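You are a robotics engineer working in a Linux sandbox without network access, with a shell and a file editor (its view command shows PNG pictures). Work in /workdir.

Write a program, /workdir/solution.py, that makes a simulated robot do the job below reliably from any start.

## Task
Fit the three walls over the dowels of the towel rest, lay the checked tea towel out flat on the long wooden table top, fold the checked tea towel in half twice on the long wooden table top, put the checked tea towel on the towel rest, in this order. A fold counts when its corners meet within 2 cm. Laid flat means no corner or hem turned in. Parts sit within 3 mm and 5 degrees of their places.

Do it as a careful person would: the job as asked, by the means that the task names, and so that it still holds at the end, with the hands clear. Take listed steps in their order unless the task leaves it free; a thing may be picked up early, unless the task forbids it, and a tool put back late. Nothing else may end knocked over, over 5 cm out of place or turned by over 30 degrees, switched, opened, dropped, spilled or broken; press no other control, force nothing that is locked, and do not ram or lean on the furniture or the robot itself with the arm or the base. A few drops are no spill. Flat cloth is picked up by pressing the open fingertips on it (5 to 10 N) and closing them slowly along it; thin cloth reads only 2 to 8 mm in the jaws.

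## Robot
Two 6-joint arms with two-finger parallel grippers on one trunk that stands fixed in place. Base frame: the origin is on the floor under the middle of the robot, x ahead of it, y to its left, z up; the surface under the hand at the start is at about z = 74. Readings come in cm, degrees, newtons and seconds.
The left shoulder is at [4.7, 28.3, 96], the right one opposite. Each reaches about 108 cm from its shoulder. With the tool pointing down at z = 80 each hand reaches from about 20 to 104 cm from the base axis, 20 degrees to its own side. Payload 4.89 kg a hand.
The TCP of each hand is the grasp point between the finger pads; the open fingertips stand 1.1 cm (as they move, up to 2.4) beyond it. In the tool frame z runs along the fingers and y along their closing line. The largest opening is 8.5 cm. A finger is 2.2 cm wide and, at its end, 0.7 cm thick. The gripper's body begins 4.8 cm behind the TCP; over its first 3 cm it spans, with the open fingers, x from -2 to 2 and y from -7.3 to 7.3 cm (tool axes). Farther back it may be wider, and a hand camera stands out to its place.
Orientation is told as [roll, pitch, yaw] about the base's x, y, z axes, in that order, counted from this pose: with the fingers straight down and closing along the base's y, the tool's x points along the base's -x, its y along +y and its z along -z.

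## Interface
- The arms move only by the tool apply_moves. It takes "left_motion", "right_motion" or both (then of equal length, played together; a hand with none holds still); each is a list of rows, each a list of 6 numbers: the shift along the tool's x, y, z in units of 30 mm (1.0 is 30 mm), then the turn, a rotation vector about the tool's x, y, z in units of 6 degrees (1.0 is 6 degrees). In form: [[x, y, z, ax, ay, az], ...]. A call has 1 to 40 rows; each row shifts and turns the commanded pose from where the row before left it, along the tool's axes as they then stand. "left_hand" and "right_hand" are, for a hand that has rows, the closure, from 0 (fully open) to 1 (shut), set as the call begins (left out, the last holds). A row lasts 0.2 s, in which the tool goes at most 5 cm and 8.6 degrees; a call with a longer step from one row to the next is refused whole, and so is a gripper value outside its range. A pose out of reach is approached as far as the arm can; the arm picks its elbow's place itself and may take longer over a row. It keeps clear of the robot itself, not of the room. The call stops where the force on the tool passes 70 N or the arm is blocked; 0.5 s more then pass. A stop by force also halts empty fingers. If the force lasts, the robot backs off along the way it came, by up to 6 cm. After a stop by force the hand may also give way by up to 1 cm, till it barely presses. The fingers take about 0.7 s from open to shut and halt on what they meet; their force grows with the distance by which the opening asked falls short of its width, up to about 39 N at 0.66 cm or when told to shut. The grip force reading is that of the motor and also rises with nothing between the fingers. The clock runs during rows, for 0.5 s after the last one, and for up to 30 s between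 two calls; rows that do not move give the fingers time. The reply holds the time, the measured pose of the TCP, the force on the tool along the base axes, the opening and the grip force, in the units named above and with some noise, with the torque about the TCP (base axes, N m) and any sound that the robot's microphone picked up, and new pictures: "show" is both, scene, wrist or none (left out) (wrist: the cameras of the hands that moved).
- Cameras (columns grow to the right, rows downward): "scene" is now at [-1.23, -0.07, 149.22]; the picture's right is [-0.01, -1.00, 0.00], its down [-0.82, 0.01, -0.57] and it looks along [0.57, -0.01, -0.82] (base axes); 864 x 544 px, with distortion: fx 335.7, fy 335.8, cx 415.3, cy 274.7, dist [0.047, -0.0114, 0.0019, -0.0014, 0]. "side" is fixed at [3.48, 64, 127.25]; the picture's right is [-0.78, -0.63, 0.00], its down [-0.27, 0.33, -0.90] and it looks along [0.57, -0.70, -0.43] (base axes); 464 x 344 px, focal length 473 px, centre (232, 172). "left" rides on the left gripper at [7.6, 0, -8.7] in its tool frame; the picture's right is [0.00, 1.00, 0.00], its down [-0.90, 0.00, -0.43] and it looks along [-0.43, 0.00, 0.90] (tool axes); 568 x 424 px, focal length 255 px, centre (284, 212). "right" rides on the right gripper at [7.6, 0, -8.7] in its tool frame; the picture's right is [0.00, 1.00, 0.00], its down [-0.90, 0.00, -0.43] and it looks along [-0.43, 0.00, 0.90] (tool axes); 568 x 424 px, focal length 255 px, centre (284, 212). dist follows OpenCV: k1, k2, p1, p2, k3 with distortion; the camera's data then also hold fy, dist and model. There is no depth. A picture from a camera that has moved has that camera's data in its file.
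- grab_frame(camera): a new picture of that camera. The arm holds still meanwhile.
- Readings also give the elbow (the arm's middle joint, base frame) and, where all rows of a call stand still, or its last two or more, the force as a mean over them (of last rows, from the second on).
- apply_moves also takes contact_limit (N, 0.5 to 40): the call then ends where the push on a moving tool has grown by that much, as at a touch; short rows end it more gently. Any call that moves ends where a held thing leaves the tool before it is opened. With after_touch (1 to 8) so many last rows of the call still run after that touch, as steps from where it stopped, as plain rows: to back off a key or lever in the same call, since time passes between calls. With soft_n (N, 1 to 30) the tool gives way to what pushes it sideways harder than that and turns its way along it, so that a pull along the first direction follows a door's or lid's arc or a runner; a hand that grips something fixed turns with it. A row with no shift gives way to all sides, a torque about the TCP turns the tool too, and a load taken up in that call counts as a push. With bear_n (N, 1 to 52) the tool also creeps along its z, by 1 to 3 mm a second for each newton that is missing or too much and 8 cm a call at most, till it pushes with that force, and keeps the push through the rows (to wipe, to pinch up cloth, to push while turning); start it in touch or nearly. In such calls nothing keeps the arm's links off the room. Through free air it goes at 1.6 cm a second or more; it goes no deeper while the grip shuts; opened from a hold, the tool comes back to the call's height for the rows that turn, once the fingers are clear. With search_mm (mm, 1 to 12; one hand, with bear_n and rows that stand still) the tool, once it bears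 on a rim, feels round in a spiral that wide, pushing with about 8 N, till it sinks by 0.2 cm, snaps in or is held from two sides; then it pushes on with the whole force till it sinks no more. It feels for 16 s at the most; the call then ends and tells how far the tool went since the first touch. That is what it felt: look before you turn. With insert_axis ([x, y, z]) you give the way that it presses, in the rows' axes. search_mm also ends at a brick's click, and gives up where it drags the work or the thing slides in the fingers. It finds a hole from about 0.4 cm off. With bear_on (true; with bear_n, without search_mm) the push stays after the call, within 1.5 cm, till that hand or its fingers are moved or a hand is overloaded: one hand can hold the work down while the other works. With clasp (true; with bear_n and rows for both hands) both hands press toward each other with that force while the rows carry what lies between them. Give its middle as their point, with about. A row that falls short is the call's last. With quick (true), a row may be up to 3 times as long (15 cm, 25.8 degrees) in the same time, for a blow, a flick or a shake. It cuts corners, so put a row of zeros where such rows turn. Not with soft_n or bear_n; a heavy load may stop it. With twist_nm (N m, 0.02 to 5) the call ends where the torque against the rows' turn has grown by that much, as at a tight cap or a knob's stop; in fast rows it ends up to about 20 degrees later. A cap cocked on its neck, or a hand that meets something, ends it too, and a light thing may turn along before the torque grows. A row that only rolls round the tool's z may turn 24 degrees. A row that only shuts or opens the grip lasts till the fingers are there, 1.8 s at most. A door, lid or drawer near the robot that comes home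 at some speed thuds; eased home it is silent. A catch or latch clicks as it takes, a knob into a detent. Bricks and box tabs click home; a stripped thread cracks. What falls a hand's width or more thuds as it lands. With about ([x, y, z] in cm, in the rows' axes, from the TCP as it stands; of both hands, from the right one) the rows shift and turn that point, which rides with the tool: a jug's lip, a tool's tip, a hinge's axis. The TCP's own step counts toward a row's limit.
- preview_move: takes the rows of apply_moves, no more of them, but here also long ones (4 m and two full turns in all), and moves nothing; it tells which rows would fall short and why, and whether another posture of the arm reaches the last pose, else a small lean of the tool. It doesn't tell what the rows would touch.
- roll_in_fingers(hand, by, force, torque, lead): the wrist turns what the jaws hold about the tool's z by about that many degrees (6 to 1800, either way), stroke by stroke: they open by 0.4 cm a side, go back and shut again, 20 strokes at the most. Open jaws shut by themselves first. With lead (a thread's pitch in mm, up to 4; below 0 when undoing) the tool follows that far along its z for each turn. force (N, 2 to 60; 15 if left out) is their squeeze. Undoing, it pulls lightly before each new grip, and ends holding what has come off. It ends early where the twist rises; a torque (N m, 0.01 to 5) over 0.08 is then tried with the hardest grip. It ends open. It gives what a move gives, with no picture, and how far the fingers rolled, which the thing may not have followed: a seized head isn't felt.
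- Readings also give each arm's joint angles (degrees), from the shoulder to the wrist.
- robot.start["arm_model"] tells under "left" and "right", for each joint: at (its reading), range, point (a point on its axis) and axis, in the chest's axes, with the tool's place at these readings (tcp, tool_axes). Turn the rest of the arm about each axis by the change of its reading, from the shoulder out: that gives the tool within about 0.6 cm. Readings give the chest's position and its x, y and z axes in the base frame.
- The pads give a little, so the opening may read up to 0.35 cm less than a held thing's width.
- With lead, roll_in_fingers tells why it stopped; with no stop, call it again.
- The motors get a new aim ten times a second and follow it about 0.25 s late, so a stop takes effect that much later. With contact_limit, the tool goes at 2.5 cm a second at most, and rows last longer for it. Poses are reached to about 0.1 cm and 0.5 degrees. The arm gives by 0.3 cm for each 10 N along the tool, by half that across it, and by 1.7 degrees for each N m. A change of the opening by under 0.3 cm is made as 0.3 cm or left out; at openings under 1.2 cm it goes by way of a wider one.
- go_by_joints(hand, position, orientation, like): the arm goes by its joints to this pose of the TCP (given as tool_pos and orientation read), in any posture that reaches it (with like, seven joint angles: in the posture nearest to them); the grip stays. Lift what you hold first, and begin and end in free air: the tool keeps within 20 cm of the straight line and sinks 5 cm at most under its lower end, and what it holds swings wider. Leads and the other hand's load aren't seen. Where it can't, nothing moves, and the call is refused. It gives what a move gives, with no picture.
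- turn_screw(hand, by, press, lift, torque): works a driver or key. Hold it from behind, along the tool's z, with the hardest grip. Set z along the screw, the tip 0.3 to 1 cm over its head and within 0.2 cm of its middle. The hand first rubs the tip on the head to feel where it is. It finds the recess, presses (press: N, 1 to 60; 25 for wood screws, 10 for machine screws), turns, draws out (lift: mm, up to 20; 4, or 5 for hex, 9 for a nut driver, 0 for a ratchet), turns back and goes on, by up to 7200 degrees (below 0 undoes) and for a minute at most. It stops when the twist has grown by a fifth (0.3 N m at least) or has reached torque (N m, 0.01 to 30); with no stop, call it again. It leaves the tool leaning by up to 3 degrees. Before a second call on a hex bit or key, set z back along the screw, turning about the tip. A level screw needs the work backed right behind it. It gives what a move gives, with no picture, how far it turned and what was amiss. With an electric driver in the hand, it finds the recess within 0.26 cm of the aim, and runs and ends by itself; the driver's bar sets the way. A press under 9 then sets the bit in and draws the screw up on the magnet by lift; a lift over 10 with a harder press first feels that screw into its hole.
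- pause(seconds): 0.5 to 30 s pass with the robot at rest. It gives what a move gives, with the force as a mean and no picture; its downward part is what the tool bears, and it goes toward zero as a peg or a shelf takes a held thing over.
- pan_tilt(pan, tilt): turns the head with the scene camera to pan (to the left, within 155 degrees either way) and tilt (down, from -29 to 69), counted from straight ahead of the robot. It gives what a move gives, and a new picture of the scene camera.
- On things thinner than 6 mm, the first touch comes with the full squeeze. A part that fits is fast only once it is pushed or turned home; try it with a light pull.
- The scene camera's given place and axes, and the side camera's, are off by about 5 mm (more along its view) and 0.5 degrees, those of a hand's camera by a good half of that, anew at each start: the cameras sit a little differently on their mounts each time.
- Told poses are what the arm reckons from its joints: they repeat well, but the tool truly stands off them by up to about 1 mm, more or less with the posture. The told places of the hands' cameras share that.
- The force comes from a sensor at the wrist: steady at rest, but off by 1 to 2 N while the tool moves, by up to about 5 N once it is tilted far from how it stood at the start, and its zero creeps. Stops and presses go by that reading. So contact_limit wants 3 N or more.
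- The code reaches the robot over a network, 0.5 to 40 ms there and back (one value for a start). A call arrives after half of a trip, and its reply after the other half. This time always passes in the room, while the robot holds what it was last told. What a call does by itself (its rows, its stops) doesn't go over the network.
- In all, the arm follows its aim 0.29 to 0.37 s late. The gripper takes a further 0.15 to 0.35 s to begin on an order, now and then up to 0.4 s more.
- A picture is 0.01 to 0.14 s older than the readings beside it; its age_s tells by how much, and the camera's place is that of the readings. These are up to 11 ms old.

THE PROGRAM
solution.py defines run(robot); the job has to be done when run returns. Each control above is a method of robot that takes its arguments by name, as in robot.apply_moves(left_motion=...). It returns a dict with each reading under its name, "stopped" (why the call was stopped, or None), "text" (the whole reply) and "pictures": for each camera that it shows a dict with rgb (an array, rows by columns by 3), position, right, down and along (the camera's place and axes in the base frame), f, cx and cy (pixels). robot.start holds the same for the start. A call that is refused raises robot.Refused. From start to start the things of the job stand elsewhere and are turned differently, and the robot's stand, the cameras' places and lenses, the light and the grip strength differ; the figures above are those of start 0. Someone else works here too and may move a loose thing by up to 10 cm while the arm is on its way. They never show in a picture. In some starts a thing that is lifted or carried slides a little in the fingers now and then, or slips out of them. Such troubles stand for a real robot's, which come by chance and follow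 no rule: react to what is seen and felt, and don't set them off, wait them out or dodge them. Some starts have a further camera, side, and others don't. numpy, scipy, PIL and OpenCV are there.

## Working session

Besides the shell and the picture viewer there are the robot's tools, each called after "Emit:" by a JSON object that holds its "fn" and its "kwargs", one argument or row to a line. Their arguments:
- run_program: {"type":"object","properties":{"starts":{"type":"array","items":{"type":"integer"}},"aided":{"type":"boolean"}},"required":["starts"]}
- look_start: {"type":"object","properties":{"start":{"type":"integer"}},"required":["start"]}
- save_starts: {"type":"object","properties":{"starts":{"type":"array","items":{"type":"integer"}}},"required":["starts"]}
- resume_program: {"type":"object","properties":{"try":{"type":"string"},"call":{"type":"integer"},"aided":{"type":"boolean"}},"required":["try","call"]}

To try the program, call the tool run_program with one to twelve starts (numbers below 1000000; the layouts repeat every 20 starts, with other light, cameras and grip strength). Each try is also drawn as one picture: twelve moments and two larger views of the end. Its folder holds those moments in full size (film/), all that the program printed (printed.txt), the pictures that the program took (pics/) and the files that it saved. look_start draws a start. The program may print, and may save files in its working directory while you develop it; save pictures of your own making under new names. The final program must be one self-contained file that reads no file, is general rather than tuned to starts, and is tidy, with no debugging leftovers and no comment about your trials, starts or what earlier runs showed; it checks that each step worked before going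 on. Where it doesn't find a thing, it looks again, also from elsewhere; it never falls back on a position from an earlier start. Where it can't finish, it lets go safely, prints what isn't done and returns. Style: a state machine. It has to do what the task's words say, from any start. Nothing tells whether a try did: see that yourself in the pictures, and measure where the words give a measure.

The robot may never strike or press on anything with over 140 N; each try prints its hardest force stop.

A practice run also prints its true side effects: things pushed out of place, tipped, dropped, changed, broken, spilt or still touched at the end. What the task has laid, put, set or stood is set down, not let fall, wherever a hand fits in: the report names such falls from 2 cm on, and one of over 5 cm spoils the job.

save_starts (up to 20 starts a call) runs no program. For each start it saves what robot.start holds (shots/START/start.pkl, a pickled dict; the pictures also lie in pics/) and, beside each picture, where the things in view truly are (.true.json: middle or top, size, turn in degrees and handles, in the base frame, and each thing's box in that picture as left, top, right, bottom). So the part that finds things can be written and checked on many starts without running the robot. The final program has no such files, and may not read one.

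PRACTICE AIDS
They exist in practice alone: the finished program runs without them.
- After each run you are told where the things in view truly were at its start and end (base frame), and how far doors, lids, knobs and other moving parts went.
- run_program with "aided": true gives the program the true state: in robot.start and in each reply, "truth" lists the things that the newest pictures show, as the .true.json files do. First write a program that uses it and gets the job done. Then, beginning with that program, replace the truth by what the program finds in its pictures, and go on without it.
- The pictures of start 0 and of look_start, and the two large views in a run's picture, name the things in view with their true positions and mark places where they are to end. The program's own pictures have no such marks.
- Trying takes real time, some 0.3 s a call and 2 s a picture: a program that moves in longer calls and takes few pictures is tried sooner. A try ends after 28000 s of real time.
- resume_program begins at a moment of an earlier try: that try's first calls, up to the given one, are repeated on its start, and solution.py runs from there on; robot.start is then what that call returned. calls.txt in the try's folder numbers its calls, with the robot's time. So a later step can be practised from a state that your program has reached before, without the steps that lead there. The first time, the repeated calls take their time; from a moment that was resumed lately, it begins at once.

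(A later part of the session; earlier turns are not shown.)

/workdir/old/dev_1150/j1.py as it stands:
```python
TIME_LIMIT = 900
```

```bash
cd /workdir && ls dev && cat dev/j1.py && wc -l dev/*.py
```

```text
build.py
cloth.py
clothvis.py
core.py
devtools.py
j1.py
j2.py
job.py
k1.py
l.sh
last.py
lg.py
mk.sh
mock.py
mont.py
off.py
p1.py
pairs.py
sk.py
sub.py
t_corner.py
t_edge.py
t_sheet.py
t_stray.py
w1.py
w2.py
walls.py
wallvis.py
wr.py
x1.py
x2.py
x3.py
x4.py
xlib.py
zoomc.py
TIME_LIMIT = 850
    12 dev/build.py
   468 dev/cloth.py
   112 dev/clothvis.py
   358 dev/core.py
   109 dev/devtools.py
     1 dev/j1.py
    15 dev/j2.py
   181 dev/job.py
    46 dev/k1.py
     9 dev/last.py
    28 dev/lg.py
    77 dev/mock.py
    20 dev/mont.py
     7 dev/off.py
    19 dev/p1.py
    26 dev/pairs.py
    11 dev/sk.py
     6 dev/sub.py
    15 dev/t_corner.py
    26 dev/t_edge.py
    26 dev/t_sheet.py
    19 dev/t_stray.py
    12 dev/w1.py
    37 dev/w2.py
   334 dev/walls.py
   291 dev/wallvis.py
     9 dev/wr.py
    22 dev/x1.py
    30 dev/x2.py
    32 dev/x3.py
    45 dev/x4.py
    17 dev/xlib.py
    20 dev/zoomc.py
  2440 total
```

```bash
cd /workdir && cat dev/job.py && cat dev/build.py
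```

```text
# ---------------------------------------------------------------- the job

TIME_LIMIT = 3000.0
MOST_FAILURES = 8
STEPS = ("fitting the walls", "laying the towel flat", "the first fold", "the second fold", "putting the towel on the rest")


class Job:
    """The state machine: each state does one thing and returns the state that follows, or None at the end."""

    def __init__(self, robot):
        self.rig = Rig(robot)
        self.joiner = Joiner(self.rig)
        self.folder = self.outline = self.sheet = None
        self.uncalibrated = list(HANDS)
        self.steps_done = self.lays = self.smoothings = 0
        self.after_survey = self.check_laid
        self.after_setback = self.put_wall_back

    # ---- the walls

    def locate_rest(self):
        if self.joiner.frame is None:
            self.joiner.find_rest()
        return self.calibrate if self.uncalibrated else self.check_walls

    def calibrate(self):
        self.joiner.calibrate_camera(self.uncalibrated[0])
        self.uncalibrated.pop(0)
        return self.locate_rest

    def check_walls(self):
        self.after_setback = self.put_wall_back
        self.joiner.inspect()
        if len(self.joiner.fitted) < len(SEATS):
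            self.steps_done, self.after_survey = 0, self.check_laid
            return self.fit_wall
        self.folder = self.folder or Folder(self.rig, self.joiner.frame, self.joiner.edge)
        self.folder.rest = self.joiner.frame
        self.steps_done = max(self.steps_done, 1)
        return self.clear_hands if self.steps_done == len(STEPS) else self.survey

    def fit_wall(self):
        self.joiner.fit_next_wall()
        return self.check_walls

    # ---- judging the towel

    def survey(self):
        self.after_setback = self.put_towel_down
        self.outline = self.folder.survey()
        self.sheet = Sheet(self.outline)
        note("sheet", self.sheet.size, "dent", float(self.sheet.dent), self.sheet.frame, "area", self.outline.area)  # DEV
        return self.after_survey

    def check_laid(self):
        self.steps_done, self.after_survey = 1, self.check_laid
        if self.smoothings and self.sheet.measures(FLAT, 0.65, 1.8, 1.0):
            self.steps_done = 2
            return self.fold_across
        only_wrinkled = (self.sheet.measures(FLAT, np.array([3.3, 2.0]), 1.8, 3.5)
                         and min(self.sheet.corner_states(-1) + self.sheet.corner_states(1)) > DOG_EARED)
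        if self.smoothings < 2 and (only_wrinkled or self.sheet.measures(FLAT, 1.2, 1.8, 1.3)):
            return self.smooth
        if self.lays < 5 and (self.sheet.shows_long_edge(-1) or self.sheet.shows_long_edge(1)):
            return self.lay_again
        return self.draw_out

    def check_half(self):
        if not self.sheet.measures(HALF, 1.2, 1.2, 1.4):
            return self.undo_folds
        self.steps_done = 3
        return self.fold_along

    def check_quarter(self):
        if not self.sheet.measures(QUARTER, 1.2, 0.95, 2.7):
            return self.undo_folds
        self.steps_done = 4
        return self.put_on_rest

    def check_put(self):
        if off_plate(self.folder.rest, self.sheet.corners).max() > 0 or not self.sheet.measures(QUARTER, 1.6, 1.1, 2.9):
            return self.undo_folds
        self.steps_done = 5
        return self.check_walls

    # ---- handling the towel

    def draw_out(self):
        self.lays = self.smoothings = 0
        self.folder.draw_out(self.folder.handiest_tip(self.outline), 2.5)
        self.after_survey = self.double_over
        return self.survey

    def undo_folds(self):
        """Draws a towel whose layers still lie together out by the corner where they are open."""
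        if self.outline.area > 0.55 * TOWEL.prod() or self.sheet.dent > 4:
            return self.check_laid
        self.steps_done, self.after_survey = 1, self.check_laid
        self.folder.draw_out(self.sheet.tips[2], 4.2)
        self.after_survey = self.double_over
        return self.survey

    def double_over(self):
        self.after_survey = self.check_laid
        if self.folder.lay_diagonal(self.outline) > TOWEL[0]:
            self.after_survey = self.open_out
        return self.survey

    def open_out(self):
        self.after_survey = self.check_laid
        self.folder.open_out(self.outline)
        return self.survey

    def lay_again(self):
        """Lays the towel out from its better long edge; the one that trailed last time is seldom the worse."""
        self.lays, self.smoothings = self.lays + 1, 0
        side = max((self.folder.trailing, -self.folder.trailing),
                   key=lambda side: (self.sheet.shows_long_edge(side), HEM_TURNED_IN not in self.sheet.corner_states(side)))
        note("   side", side, "trailing", self.folder.trailing, [self.sheet.corner_states(s) for s in (-1, 1)], VARIANT[0])  # DEV
        self.folder.lay_again(self.sheet, side)
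        return self.survey

    def smooth(self):
        self.smoothings += 1
        self.folder.smooth(self.sheet)
        return self.survey

    def fold_across(self):
        self.lays = self.smoothings = 0
        self.folder.fold_across(self.sheet)
        self.after_survey = self.check_half
        return self.survey

    def fold_along(self):
        self.folder.fold_along(self.sheet)
        self.after_survey = self.check_quarter
        return self.check_walls

    def put_on_rest(self):
        self.folder.put_on_rest(self.sheet)
        self.after_survey = self.check_put
        return self.survey

    # ---- setbacks and the end

    def put_wall_back(self):
        self.joiner.put_back()
        return self.locate_rest

    def put_towel_down(self):
        self.folder.put_down()
        return self.survey

    def give_up(self):
        self.after_setback()
        return self.clear_hands

    def clear_hands(self):
        self.rig.travel(PARKING, **jaws(HANDS, FULL_OPENING))


def run(robot):
    job, failures = Job(robot), collections.Counter()
    state = job.locate_rest
    while state is not None and failures[job.give_up] + failures[job.clear_hands] < 3:
        if state != job.clear_hands and (max(failures.values(), default=0) >= MOST_FAILURES
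                                         or job.rig.now["time"] > TIME_LIMIT):
            state = job.give_up
        try:
            note("STATE", state.__name__)  # DEV
            following = state()
            failures[state], state = 0, following
        except (Setback, ValueError) as setback:
            print(f"Setback in {state.__name__}: {setback}")
            note("SETBACK", state.__name__, setback); oops(setback)  # DEV
            failures[state] += 1
            state = job.after_setback
    print("Not done: " + ", ".join(STEPS[job.steps_done:]) if job.steps_done < len(STEPS) else "The job is done.")
import sys,re
parts=['core','wallvis','walls','clothvis','cloth']
main=sys.argv[1]
src=''.join(open(f'/workdir/dev/{p}.py').read() for p in parts)
if main=='final':
    src+=open('/workdir/dev/job.py').read()
    src=''.join(l for l in src.splitlines(True) if not l.rstrip().endswith('# DEV'))
else:
    src+=open('/workdir/dev/job.py').read() if main.startswith('j') else ''
    src+='\n\n'+open('/workdir/dev/devtools.py').read()+open('/workdir/dev/xlib.py').read()+open(f'/workdir/dev/{main}.py').read()+'\n'+'\n'.join(sys.argv[2:])+'\n'
compile(src,'solution.py','exec')
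open('/workdir/solution.py','w').write(src)
```

```bash
cd /workdir && cat dev/cloth.py
```

```text
# ---------------------------------------------------------------- handling the towel

PRESS = 7.0
EMPTY = 0.1
SURE_GRIP = 0.17
DRAG = 6.0
HANG_LEVEL = TABLE + 56.0
TRAIL = heading(66)
# How layered cloth is taken along a line: its thickness; where the right hand pinches, from the line's closed end;
# the line's height at its open end, what it is shortened by and its slope when raised; how far from the open end
# and how wide the left hand grips; and how far under the line each hand's fingertips then lie.
Ridge = collections.namedtuple("Ridge", "thickness pinch_at height shortening slope along opening depths")
MIDDLE_RIDGE = Ridge(0.0, (0.7, 0.0), 1.2, 0.0, 42.0, 3.6, 5.4, {"right": 2.3, "left": 2.8})
CREASE_RIDGE = Ridge(0.5, (1.2, -0.5), 1.0, 1.2, 45.0, 5.0, 6.5, {"right": 2.0, "left": 2.8})


class Folder:
    """Lays the towel out beside the rest, folds it and puts it on the rest."""

    def __init__(self, rig, rest, edge):
        self.rig, self.rest, self.edge = rig, rest, edge
        near = np.clip(edge + 9, 35, 54)
        self.middle = np.array([near + TOWEL[1] / 2, rest[1] + 20 + TOWEL[0] / 2])
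        self.far = edge + 42
        self.last_seen = None
        self.trailing = -1

    # ---- looking

    def level_at(self, point):
        return PLATE_TOP if off_plate(self.rest, point) < 0 else TABLE

    def search(self):
        """Where the towel is, as the head sees it or else a hand."""
        rig = self.rig
        rig.travel(PARKING, **jaws(HANDS, FULL_OPENING))
        lookouts = [("left", y) for y in (40, 10)] + [("right", y) for y in (-20, -50)]
        for camera, y in [("scene", 0)] + lookouts:
            if camera in HANDS:
                rig.travel(dict(PARKING, **{camera: pose_at((self.edge + 20, y), TABLE + 42)}))
            outline = Outline(rig.look(camera), (self.edge + 26, 5), (70, 130))
            if outline.area > 100:
                return outline.points.mean(0)
        raise Setback("the towel was not found")

    def survey(self):
        """The whole towel as a hand sees it from above."""
        rig = self.rig
        for height in (41, 41, 47, 47):
            over = self.search() if self.last_seen is None else self.last_seen
            hand, other = HANDS if over[1] > self.rest[1] + 12 else HANDS[::-1]
            rig.park(other)
            eye = pose_at((max(over[0], 36), over[1]), TABLE + height)
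            eye[:2] -= 0.55 * height * across(np.radians(rig.behind_tip(hand, eye)[4:]))
            rig.travel({hand: eye}, **jaws([hand], FULL_OPENING))
            outline = Outline(rig.look(hand, ABOVE_FINGERS), over, 90, self.level_at(over) + 0.3)
            self.last_seen = (outline.points.min(0) + outline.points.max(0)) / 2 if outline.area > 100 else None
            sketch("survey", outline, rig)  # DEV
            if self.last_seen is not None and outline.whole:
                return outline
        self.last_seen = None
        raise Setback("the towel was not seen whole")

    # ---- gripping

    def press(self, hands, force):
        """Lowers the fingertips until they bear on what is under them."""
        for rows in (7, 4, 4, 4):
            hovering = [hand for hand in hands if self.rig.force(hand)[2] < 0.6 * force]
            if hovering:
                self.rig.hold(hovering, rows, bear_n=force)

    def pinch(self, tips, opening, steps=1, hovering=()):
        """Presses the open fingertips down at these poses and shuts them; returns the hands that got nothing.

        The hovering hands have bare table under their fingertips, and shut just above it.
        """
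        rig, pressing = self.rig, [hand for hand in tips if hand not in hovering]
        rig.glide({hand: raised(tip, 0.8) for hand, tip in tips.items()}, 14.0, **jaws(tips, opening))
        for hand in hovering:
            rig.settle(hand, rig.behind_tip(hand, raised(tips[hand], 0.18)))
            rig.hold([hand], **jaws([hand], 0))
        if pressing:
            self.press(pressing, PRESS)
            for width in np.linspace(opening, 0, steps + 1)[1:]:
                if rig.hold(pressing, bear_n=PRESS, **jaws(pressing, width)):
                    raise Setback("the fingers jammed on the table")
        rig.move({hand: raised(rig.pose(hand), 2) for hand in tips}, 8.0, **jaws(tips, 0))
        note("   pinched", opening, hovering, [(h, rig.opening(h), rig.now[h + "_grasp_force"]) for h in tips])  # DEV
        return [hand for hand in tips if rig.opening(hand) < SURE_GRIP]

    def corner_close_by(self, hand, point, inward):
        """Looks again at a corner under a hand; returns its place, its direction into the cloth and the outline."""
        close = Outline(self.rig.look(hand, ABOVE_FINGERS), point, 20, self.level_at(point) + 0.3)
        seen, direction = close.tip(-heading(inward), close.around(point, 5.0))
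        sketch("close", close, self.rig, [(seen, direction)])  # DEV
        if np.linalg.norm(seen - point) > 4.0:
            raise Setback("the towel is not where it was seen")
        return seen, wrap(direction, near=inward), close

    def take_corners(self, corners, inset=1.9, opening=4.9):
        """Takes corners (hand -> point, direction into the cloth, direction that it will have) along their middles.

        Returns for each hand the yaw at which the cloth leaves it in that later direction.
        """
        rig, turns, aims = self.rig, {}, {}
        for hand, (point, inward, later) in corners.items():
            inward = wrap(inward, near=later)
            midway = (inward + later) / 2
            turns[hand] = wrap(midway, 180, rig.azimuth(hand, point) - 30 * SIDE[hand]) - midway
            aims[hand] = (point, inward)
        for attempt in range(3):
            rig.travel({hand: pose_at(point + inset * heading(inward), TABLE + 12, inward + turns[hand])
                        for hand, (point, inward) in aims.items()}, **jaws(aims, FULL_OPENING))
            tips, hovering, width = {}, [], opening + 0.5 * attempt
            for hand in aims:
                point, inward, close = self.corner_close_by(hand, *aims[hand])
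                aims[hand] = (point, inward)
                depth = inset + 0.5 * attempt
                tips[hand] = pose_at(point + depth * heading(inward), self.level_at(point), inward + turns[hand])
                if not close.covers(placed([*point, inward], [[depth + 1, -width / 2], [depth + 1, width / 2]])).any():
                    hovering.append(hand)
            aims = {hand: aims[hand] for hand in self.pinch(tips, width, hovering=hovering)}
            if not aims:
                return {hand: later + turns[hand] for hand, (_, _, later) in corners.items()}
        raise Setback("a corner would not come into the fingers")

    def hem_grip(self, hand, corner, turn, side):
        """The fingertips' pose that pinches up a ridge along a long hem, from a close look at its corner."""
        corner, _, close = self.corner_close_by(hand, corner, turn - SIDE[hand] * (90 + 45 * side))
        frame, inward = np.append(corner, turn + close.grid_turn(corner, 8.0, turn)), -np.array([side, SIDE[hand]])
        depth, along = (seen_from(frame, close.points[close.around(corner, 10.0)]) * inward).T
        hem = depth[np.abs(along - 3.5) < 1.5].min()
        rim = max(along[np.abs(depth - hem - inside) < 0.5].min() for inside in (2.7, 6.7))
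        tip = pose_at(placed(frame, inward * [hem + 4.8, rim + 0.9]), TABLE, frame[2] - 90 * SIDE[hand])
        sketch("close", close, self.rig, [(tip, frame[2])])  # DEV
        return corner, tip

    def take_hem(self, sheet, side):
        """Takes the near (side -1) or far (1) hem at both its ends."""
        turn = sheet.frame[2]
        corners = {hand: point for hand, (point, _) in sheet.edge_tips(side).items()}
        for attempt in range(3):
            self.rig.travel({hand: pose_at(point - 4 * side * heading(turn), TABLE + 12, turn - 90 * SIDE[hand])
                             for hand, point in corners.items()}, **jaws(corners, FULL_OPENING))
            tips = {}
            for hand in corners:
                corners[hand], tips[hand] = self.hem_grip(hand, corners[hand], turn, side)
            corners = {hand: corners[hand] for hand in self.pinch(tips, 4.5 + 0.6 * attempt, steps=2)}
            if not corners:
                return
        raise Setback("the hem would not come into the fingers")

    def holds(self, hand):
        return EMPTY < self.rig.opening(hand) < 2.0

    def check_hold(self, hands=HANDS):
        if not all(self.holds(hand) for hand in hands):
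            raise Setback("the towel slipped out of the fingers")

    def shake(self, hands, swing=4.0):
        """Flicks the hanging cloth to and fro, which throws turned-in hems and corners open."""
        rig = self.rig
        rig.play({hand: [shifted(rig.pose(hand), (by, 0)) for by in (swing, -swing) * 3 + (0,)] for hand in hands}, quick=True)
        self.check_hold(hands)

    def let_go(self, hands, opening, away=(0, 0)):
        rig = self.rig
        rig.hold(hands, **jaws(hands, opening))
        clear = {hand: raised(shifted(rig.tip(hand), away), 2.5) for hand in hands}
        rig.glide({hand: [tip, pose_at(tip, tip[2] + 11, tip[3])] for hand, tip in clear.items()}, 14.0)

    def put_down(self):
        """Sets whatever the hands still hold of the towel down on the table and lets go."""
        rig = self.rig
        self.last_seen = None
        lifted = [hand for hand in HANDS if self.holds(hand) and rig.tip(hand)[2] > TABLE + 4]
        idle = [hand for hand in HANDS if hand not in lifted]
        if idle:
            rig.hold(idle, **jaws(idle, 5.5))
            rig.travel({hand: PARKING[hand] for hand in idle})
        if lifted:
            here = np.mean([rig.tip(hand) for hand in lifted], axis=0)
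            shift = np.r_[self.middle + [3, 0] - here[:2], 0, 0, 0, 0]
            rig.glide({hand: [raised(rig.tip(hand), max(TABLE + 35 - here[2], 0)),
                              pose_at(rig.tip(hand) + shift, TABLE + 35, rig.tip(hand)[3]),
                              pose_at(rig.tip(hand) + shift, TABLE + 3, rig.tip(hand)[3])] for hand in lifted}, 14.0)
            self.let_go(lifted, 5.5)

    # ---- two hands on one edge

    def span(self):
        return np.linalg.norm((self.rig.tip("left") - self.rig.tip("right"))[:3])

    def line(self):
        """The direction from the right hand to the left."""
        return bearing(self.rig.tip("left") - self.rig.tip("right"))

    def carry(self, waypoints, line, yaws, span, speed, lean=(0.0, 0.0)):
        """Takes the middle between the hands through waypoints (x, y, z); the lean comes in over the last two."""
        shares = np.clip(np.arange(len(waypoints)) - len(waypoints) + 3, 0, 2) / 2
        self.rig.glide({hand: [pose_at(np.asarray(point[:2]) + SIDE[hand] * span / 2 * heading(line), point[2],
                                       yaws[hand], share * np.asarray(lean))
                               for point, share in zip(waypoints, shares)] for hand in HANDS}, speed)
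        self.check_hold()

    def stretch(self, most):
        """Draws the hands apart until the cloth between them is taut; returns how far apart they then are."""
        rig = self.rig
        pull = np.r_[heading(self.line()) * (most - self.span()) / 2, 0, 0, 0, 0]
        rig.move({hand: rig.pose(hand) + SIDE[hand] * pull for hand in HANDS}, 2.4, contact_limit=3)
        note("   stretched", self.span(), rig.force("left"), rig.force("right"))  # DEV
        self.check_hold()
        return self.span()

    @staticmethod
    def hang_point(end, direction, drop, drag=DRAG):
        """Where the hands begin so that cloth which hangs by drop ends laid out behind the point end."""
        return np.append(end - (drop + drag) * direction, TABLE + drop + 3)

    def lay(self, end, direction, drop, line, yaws, span, drag=DRAG, last=((3, 3), (0, 0.4)), lean=(0.0, 0.0)):
        """Lets the hanging cloth touch down, drags it straight and lays it out behind the hands."""
        way = ((drop + drag, drop + 1), (drop - 4, drop - 4)) + last
        self.rig.hold(HANDS, 3)
        if drop > 24.1: snap("settled", self.rig, HANDS)  # DEV
        if drop < 21: report("   hanging %s %s" % (self.rig.force("left"), self.rig.force("right")), self.rig)  # DEV
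        self.carry([np.append(end - back * direction, TABLE + height) for back, height in way], line, yaws, span, 9.0, lean)

    # ---- laying the towel flat

    def handiest_tip(self, outline):
        """The sharpest tip of a heap that the left hand gets at."""
        def awkwardness(tip):
            point, inward = tip
            grip = point + 2.5 * heading(inward)
            return (outline.around(point, 4.0).mean() * outline.area
                    + 10 * max(6.0 - abs(off_plate(self.rest, grip)), 0) + 10 * max(self.edge + 5 - grip[0], 0)
                    + 10 * max(35 - grip[0], 0) + 3 * max(-self.rig.slack("left", pose_at(grip, TABLE + 12)), 0))

        return min((outline.tip(heading(angle)) for angle in range(0, 360, 20)), key=awkwardness)

    def hang_and_drag(self, yaw, way):
        """Lifts what the left hand holds clear of the table, shakes it and drags it through points (x, y, height)."""
        rig = self.rig
        over = pose_at((self.drag_lane() + 2, self.middle[1] - 2), HANG_LEVEL, yaw)
        rig.glide({"left": [pose_at((3 * rig.tip("left") + over) / 4, TABLE + 22, yaw), over]}, 20.0)
        self.check_hold(["left"])
        self.shake(["left"])
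        rig.glide({"left": pose_at(way[0], HANG_LEVEL, yaw)}, 14.0)
        rig.hold(["left"], 3)
        rig.glide({"left": [pose_at(point, TABLE + point[2], yaw) for point in way]}, 15.0)
        self.check_hold(["left"])

    def draw_out(self, tip, inset):
        """Lifts the towel by a tip and drags it, which leaves a corner trailing."""
        point, inward = tip
        self.rig.park("right", None if point[1] > -8 else RIGHT_ASIDE)
        yaw = self.take_corners({"left": (point, inward, inward)}, inset, 5.0)["left"]
        centre = np.array([self.drag_lane() + 2, self.middle[1] + 1])
        self.hang_and_drag(yaw, [np.append(centre + by * TRAIL, height) for by, height in ((22, 50), (-22, 12), (-22, 3))])
        self.let_go(["left"], 5.5)
        self.last_seen = centre - 5 * TRAIL

    def drag_lane(self):
        return max(self.edge + 19, 45)

    def lay_diagonal(self, outline):
        """Hangs the towel by its trailing corner, takes the opposite one and lays it down doubled over."""
        rig = self.rig
        x, y = self.drag_lane(), self.middle[1]
        yaws = self.take_corners({"left": (*outline.tip(TRAIL), -90)})
        self.hang_and_drag(yaws["left"], [(x, y - 21, 52), (x, y + 18, 24)])
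        rig.travel({"right": pose_at((x, y - 12), TABLE + 26, 90)}, **jaws(["right"], FULL_OPENING))
        tail = Outline(rig.look("right", ABOVE_FINGERS), (x, y - 10), 50)
        sketch("tail", tail, rig, [tail.tip([0, -1])])  # DEV
        yaws.update(self.take_corners({"right": (*tail.tip([0, -1]), 90)}))
        end, back = self.middle - [TOWEL[1] / 2, -1], np.array([-1.0, 0])
        self.carry([np.append(self.middle + [0, 1], TABLE + 28)], 90, yaws, min(self.span(), 38), 16.0)
        span = self.stretch(np.linalg.norm(TOWEL) - 1)
        self.shake(HANDS)
        self.carry([self.hang_point(end, back, 24)], 90, yaws, min(span - 1.5, 48), 12.0)
        self.lay(end, back, 24, 90, yaws, min(span - 1.5, 48))
        self.let_go(HANDS, 5.5)
        self.last_seen = end + [12, 0]
        return span

    def open_out(self, outline):
        """Takes the upper flap of the doubled towel by its long edge and lays the towel out from it."""
        right, left = outline.tip([0, -1]), outline.tip([0, 1])
        along = unit(left[0] - right[0])
        outward, centre = -across(along), (left[0] + right[0]) / 2
        side = np.sign(outline.grid_turn(centre + 9 * outward, 6.0, bearing(along)))
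        flap = outline.tip(outward + 0.2 * side * -along, (outline.points - centre) @ along * -side > -2)
        note("   flap", outline.grid_turn(centre + 9 * outward, 6.0, bearing(along)), flap, (flap[0] - centre) @ outward)  # DEV
        if (flap[0] - centre) @ outward < 14:
            raise Setback("the towel shows no free flap")
        corners = {"left": left, "right": flap} if side > 0 else {"left": flap, "right": right}
        yaws = self.take_corners({hand: (*corners[hand], -135 * SIDE[hand]) for hand in HANDS})
        self.lay_out(1, yaws, TOWEL[0], TOWEL[1] - 1.0, 2.0, ((3, 3), (0, 0.4)))
        self.let_go(HANDS, 5.5)

    def lay_out(self, way, yaws, width, drop, ahead, last, lean=(0.0, 0.0)):
        """Hangs the towel taut by the long edge that the hands hold, shakes it and lays it out, away from the robot
        (way 1) or toward it (-1), leaving room for what will lie ahead of the hands. Returns their goal and span."""
        near = max(self.edge + 1, 27) if way > 0 else max(self.edge + 5, 33.5)
        far = np.clip(min(self.far + 1, 86), near + TOWEL[1] + 6, near + TOWEL[1] + 12)
        start, hem = (near, far)[::way]
        end, direction = np.array([hem - way * ahead, self.middle[1]]), np.array([way, 0.0])
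        drag = abs(end[0] - start) - drop
        here = (self.rig.tip("left") + self.rig.tip("right"))[:2] / 2
        over = np.array([self.drag_lane() + 2, self.middle[1]])
        self.carry([np.append((here + over) / 2, TABLE + 20), np.append(over, TABLE + drop + 5)], 90, yaws,
                   min(self.span() - 1.5, 39), 16.0)
        span = self.stretch(width) - 0.4
        self.shake(HANDS, 6.0)
        self.carry([self.hang_point(end, direction, drop, drag)], 90, yaws, span, 12.0)
        self.lay(end, direction, drop, 90, yaws, span, drag, last, lean)
        self.last_seen, self.trailing = np.array([hem - way * TOWEL[1] / 2, end[1]]), -way
        return end, span

    def lay_again(self, sheet, side):
        """Lays the towel out anew from a long edge. The strip beyond the fingers is set down pointing ahead;
        then the leading fingertips alone bear on it and draw out the ridge by which the towel was held."""
        rig, direction = self.rig, np.array([side, 0.0])
        yaws = {hand: -90.0 * SIDE[hand] for hand in HANDS}
        ahead, behind = lean_toward(direction, VARIANT[0][0]), lean_toward(direction, -VARIANT[0][1])
        self.take_hem(sheet, side)
        end, span = self.lay_out(side, yaws, TOWEL[0] - 1.3, TOWEL[1] - 5.4, 9.5, ((8, 8), (2, 4.5)), ahead)
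        sideview("over", rig)  # DEV
        self.carry([np.append(end - 3 * direction, TABLE + 0.8)], 90, yaws, span, 6.0, ahead)
        self.carry([np.append(end + 1.2 * direction, TABLE + 0.8)], 90, yaws, span, 6.0, behind)
        sideview("upright", rig)  # DEV
        self.press(HANDS, 4.0)
        rig.hold(HANDS, bear_n=4.0, **jaws(HANDS, VARIANT[0][2]))
        sideview("opened", rig)  # DEV
        self.slide({hand: (6.3 - VARIANT[0][2] / 2) * direction + [0, 0.6 * SIDE[hand]] for hand in HANDS})

    def slide(self, shifts):
        """Draws the cloth under the fingertips along the table, and lifts them off it."""
        rig = self.rig
        rig.move({hand: shifted(rig.pose(hand), shift) for hand, shift in shifts.items()}, 2.5, bear_n=4.0)
        note("   slid", rig.force("left"), rig.force("right"))  # DEV
        if len(shifts) == 2 and rig.opening("left") > 2: sideview("slid", rig)  # DEV
        rig.move({hand: [raised(rig.pose(hand), by) for by in (1, 9)] for hand in shifts}, (5.0, 12.0))

    def smooth(self, sheet):
        """Draws the corners outward under the fingertips, two at a time, which takes the slack out of the towel."""
        rig = self.rig
        for side in (-self.trailing, self.trailing):
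            inward = {hand: sheet.frame[2] - SIDE[hand] * (90 + 45 * side) for hand in HANDS}
            yaws = {hand: wrap(inward[hand], 180) for hand in HANDS}
            corners = {hand: point for hand, (point, _) in sheet.edge_tips(side).items()}
            leans = {hand: rig.cramped_lean(hand, corners[hand]) for hand in HANDS}
            rig.travel({hand: pose_at(corners[hand], TABLE + 12, yaws[hand], leans[hand]) for hand in HANDS},
                       **jaws(HANDS, FULL_OPENING))
            corners = {hand: self.corner_close_by(hand, corners[hand], inward[hand])[0] for hand in HANDS}
            slack = max(TOWEL[0] - np.linalg.norm(corners["left"] - corners["right"]), 0)
            rig.glide({hand: [pose_at(corners[hand] + 2.4 * heading(inward[hand]), TABLE + height, yaws[hand], leans[hand])
                              for height in (6, 0.9)] for hand in HANDS}, 10.0, **jaws(HANDS, 0.5))
            self.press(HANDS, 4.0)
            note("   smoothed", slack)  # DEV
            self.slide({hand: placed([0, 0, sheet.frame[2]], [1.5 * side, SIDE[hand] * (slack / 2 + 0.5)]) for hand in HANDS})

    # ---- folding

    def check_unmoved(self, hand, sheet):
        """Looks whether the towel under a hand still lies as it was surveyed."""
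        close = Outline(self.rig.look(hand, ABOVE_FINGERS), self.rig.tip(hand), 30, TABLE + 0.5)
        sketch("unmoved", close, self.rig)  # DEV
        if not close.agrees_with(sheet.outline):
            raise Setback("the towel is not where it was seen")

    def fold_across(self, sheet):
        """Pinches up the middles of both long edges, so that the halves hang together, and lays them down."""
        rig = self.rig
        near, far = sheet.on_middle_line([-1, 0]), sheet.on_middle_line([1, 0])
        line = bearing(far - near)
        tips = {"right": pose_at(near + 0.9 * heading(line), TABLE, line),
                "left": pose_at(far - 0.9 * heading(line), TABLE, line)}
        rig.travel({hand: raised(tip, 10) for hand, tip in tips.items()}, **jaws(HANDS, FULL_OPENING))
        for hand in HANDS:
            self.check_unmoved(hand, sheet)
        if self.pinch(tips, 4.4, steps=2):
            raise Setback("the middle of the towel did not come into the fingers")
        yaws, span, drop = {hand: 0.0 for hand in HANDS}, max(self.span(), TOWEL[1] - 2.1), TOWEL[0] / 2 - 2.3
        end, direction = self.middle - [0, TOWEL[0] / 2 - 3], np.array([0, -1.0])
        self.carry([np.append((near + far) / 2, TABLE + 0.6 * drop), self.hang_point(end, direction, drop, drag=9)],
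                   0, yaws, span, 9.0)
        self.lay(end, direction, drop, 0, yaws, span, 9, ((3, 3), (0, 0.6)))
        self.let_go(HANDS, 3.0, 1.5 * direction)
        self.last_seen = end + [0, 9]

    def take_ridge(self, sheet, closed_end, open_end, ridge):
        """Pinches a line across the layers at its closed end and raises that, so that they stand together as a
        tent; then grips the tent from both sides near its open end and brings the line level."""
        rig = self.rig
        inward, line = unit(closed_end - open_end), bearing(open_end - closed_end)
        yaws = {"right": line, "left": line - 180}
        pivot = np.append(open_end + 0.5 * inward, TABLE + ridge.height)
        length = np.linalg.norm(closed_end - open_end) - 0.5 - ridge.shortening

        def on_ridge(hand, along, below, slope):
            out, up = np.append(inward, 0), np.array([0, 0, 1.0])
            cos, sin = heading(slope)
            point = pivot + along * (cos * out + sin * up) + below * (sin * out - cos * up)
            return pose_at(point, point[2], yaws[hand], lean_toward(inward, slope))

        grip = pose_at(closed_end + placed([0, 0, line], ridge.pinch_at), TABLE + ridge.thickness, line)
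        rig.travel({"right": raised(grip, 10), "left": on_ridge("left", 1.0, -9, ridge.slope)},
                   **jaws(["right"], FULL_OPENING))
        self.check_unmoved("right", sheet)
        if self.pinch({"right": grip}, 4.5, steps=2):
            raise Setback("the crease did not come into the fingers")
        rig.glide({"right": [on_ridge("right", length, ridge.depths["right"], slope)
                             for slope in np.linspace(10, ridge.slope, 5)]}, 10.0)
        self.check_hold(["right"])
        rig.glide({"left": [on_ridge("left", ridge.along, below, ridge.slope) for below in (-4, ridge.depths["left"])]},
                  8.0, **jaws(["left"], ridge.opening))
        report("   tent", rig, "left")  # DEV
        for width in (2.5, 0):
            rig.hold(["left"], **jaws(["left"], width))
        note("   squeezed", rig.opening("left"), rig.now["left_grasp_force"])  # DEV
        self.check_hold()
        rig.glide({hand: [raised(on_ridge(hand, along, ridge.depths[hand], slope),
                                 length * (heading(ridge.slope)[1] - heading(slope)[1]))
                          for slope in np.linspace(ridge.slope, 0, 6)[1:]]
                   for hand, along in (("right", length), ("left", ridge.along))}, 10.0)

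    def fold_along(self, sheet):
        """Lifts the doubled towel along its middle and lays it down toward the robot."""
        self.take_ridge(sheet, sheet.on_side([0, -1]), sheet.on_side([0, 1]), MIDDLE_RIDGE)
        yaws, span, drop = {"right": 90.0, "left": -90.0}, self.span(), TOWEL[1] / 2 - 2.2
        direction = np.array([-1.0, 0])
        end = np.array([max(self.edge + 13, 46), self.middle[1] - 10])
        if end[0] + 23 > self.far:
            end += [5, 10]
        self.carry([self.hang_point(end - 5 * direction, direction, drop)], 90, yaws, span, 9.0)
        self.lay(end - 5 * direction, direction, drop, 90, yaws, span, last=((3, 3), (0, 1.2)))
        for back, speed in ((4, 9.0), (0, 5.0)):
            self.carry([np.append(end - back * direction, TABLE + 1.2)], 90, yaws, span, speed, lean_toward(-direction, 45))
        self.let_go(HANDS, 1.5, 2.5 * direction)
        self.last_seen = end + [6, 0]

    def put_on_rest(self, sheet):
        """Takes the folded towel by its last crease and lays it between the rest's walls."""
        turn, reach = sheet.frame[2], sheet.size[1] / 2 - 2
        closed_end, open_end = (sheet.on_side([-1, 0], side * reach) + placed([0, 0, turn], [0.5, -2 * side])
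                                for side in (1, -1))
        self.take_ridge(sheet, closed_end, open_end, CREASE_RIDGE)
        span, start = self.span(), (self.rig.tip("left") + self.rig.tip("right"))[:2] / 2
        self.carry([np.append(start + 12 * heading(turn), TABLE + 20)], turn + 90,
                   {hand: turn - 90 * SIDE[hand] for hand in HANDS}, span, 9.0)
        turn = wrap(self.rest[2] + 90, 180)
        yaws, away = {hand: turn - 90 * SIDE[hand] for hand in HANDS}, heading(turn)
        centre = placed(self.rest, [0, -0.8])
        end = placed([*centre, turn], [-5.0, (CREASE_RIDGE.pinch_at[0] - CREASE_RIDGE.along - 0.5) / 2])
        back, low = (20.7, 14.2) if across(heading(self.rest[2])) @ away > 0 else (19.3, 12.8)
        way = [np.append(end + back * away, PLATE_TOP + height) for back, height in
               ((back + 0.3, 18.8), (back, low), (back - 7, low - 2.8), (6, 2.8), (4, 1.3), (0, 1.3))]
        self.carry(way[:1], turn + 90, yaws, span, 12.0)
        self.rig.hold(HANDS, 3)
        report("   over", self.rig, "right")  # DEV
        self.carry(way[1:-1], turn + 90, yaws, span, 9.0, lean_toward(away, 22))
        self.carry(way[-1:], turn + 90, yaws, span, 5.0, lean_toward(away, 22))
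        self.let_go(HANDS, 3.5, -1.5 * away)
        self.last_seen = centre
```

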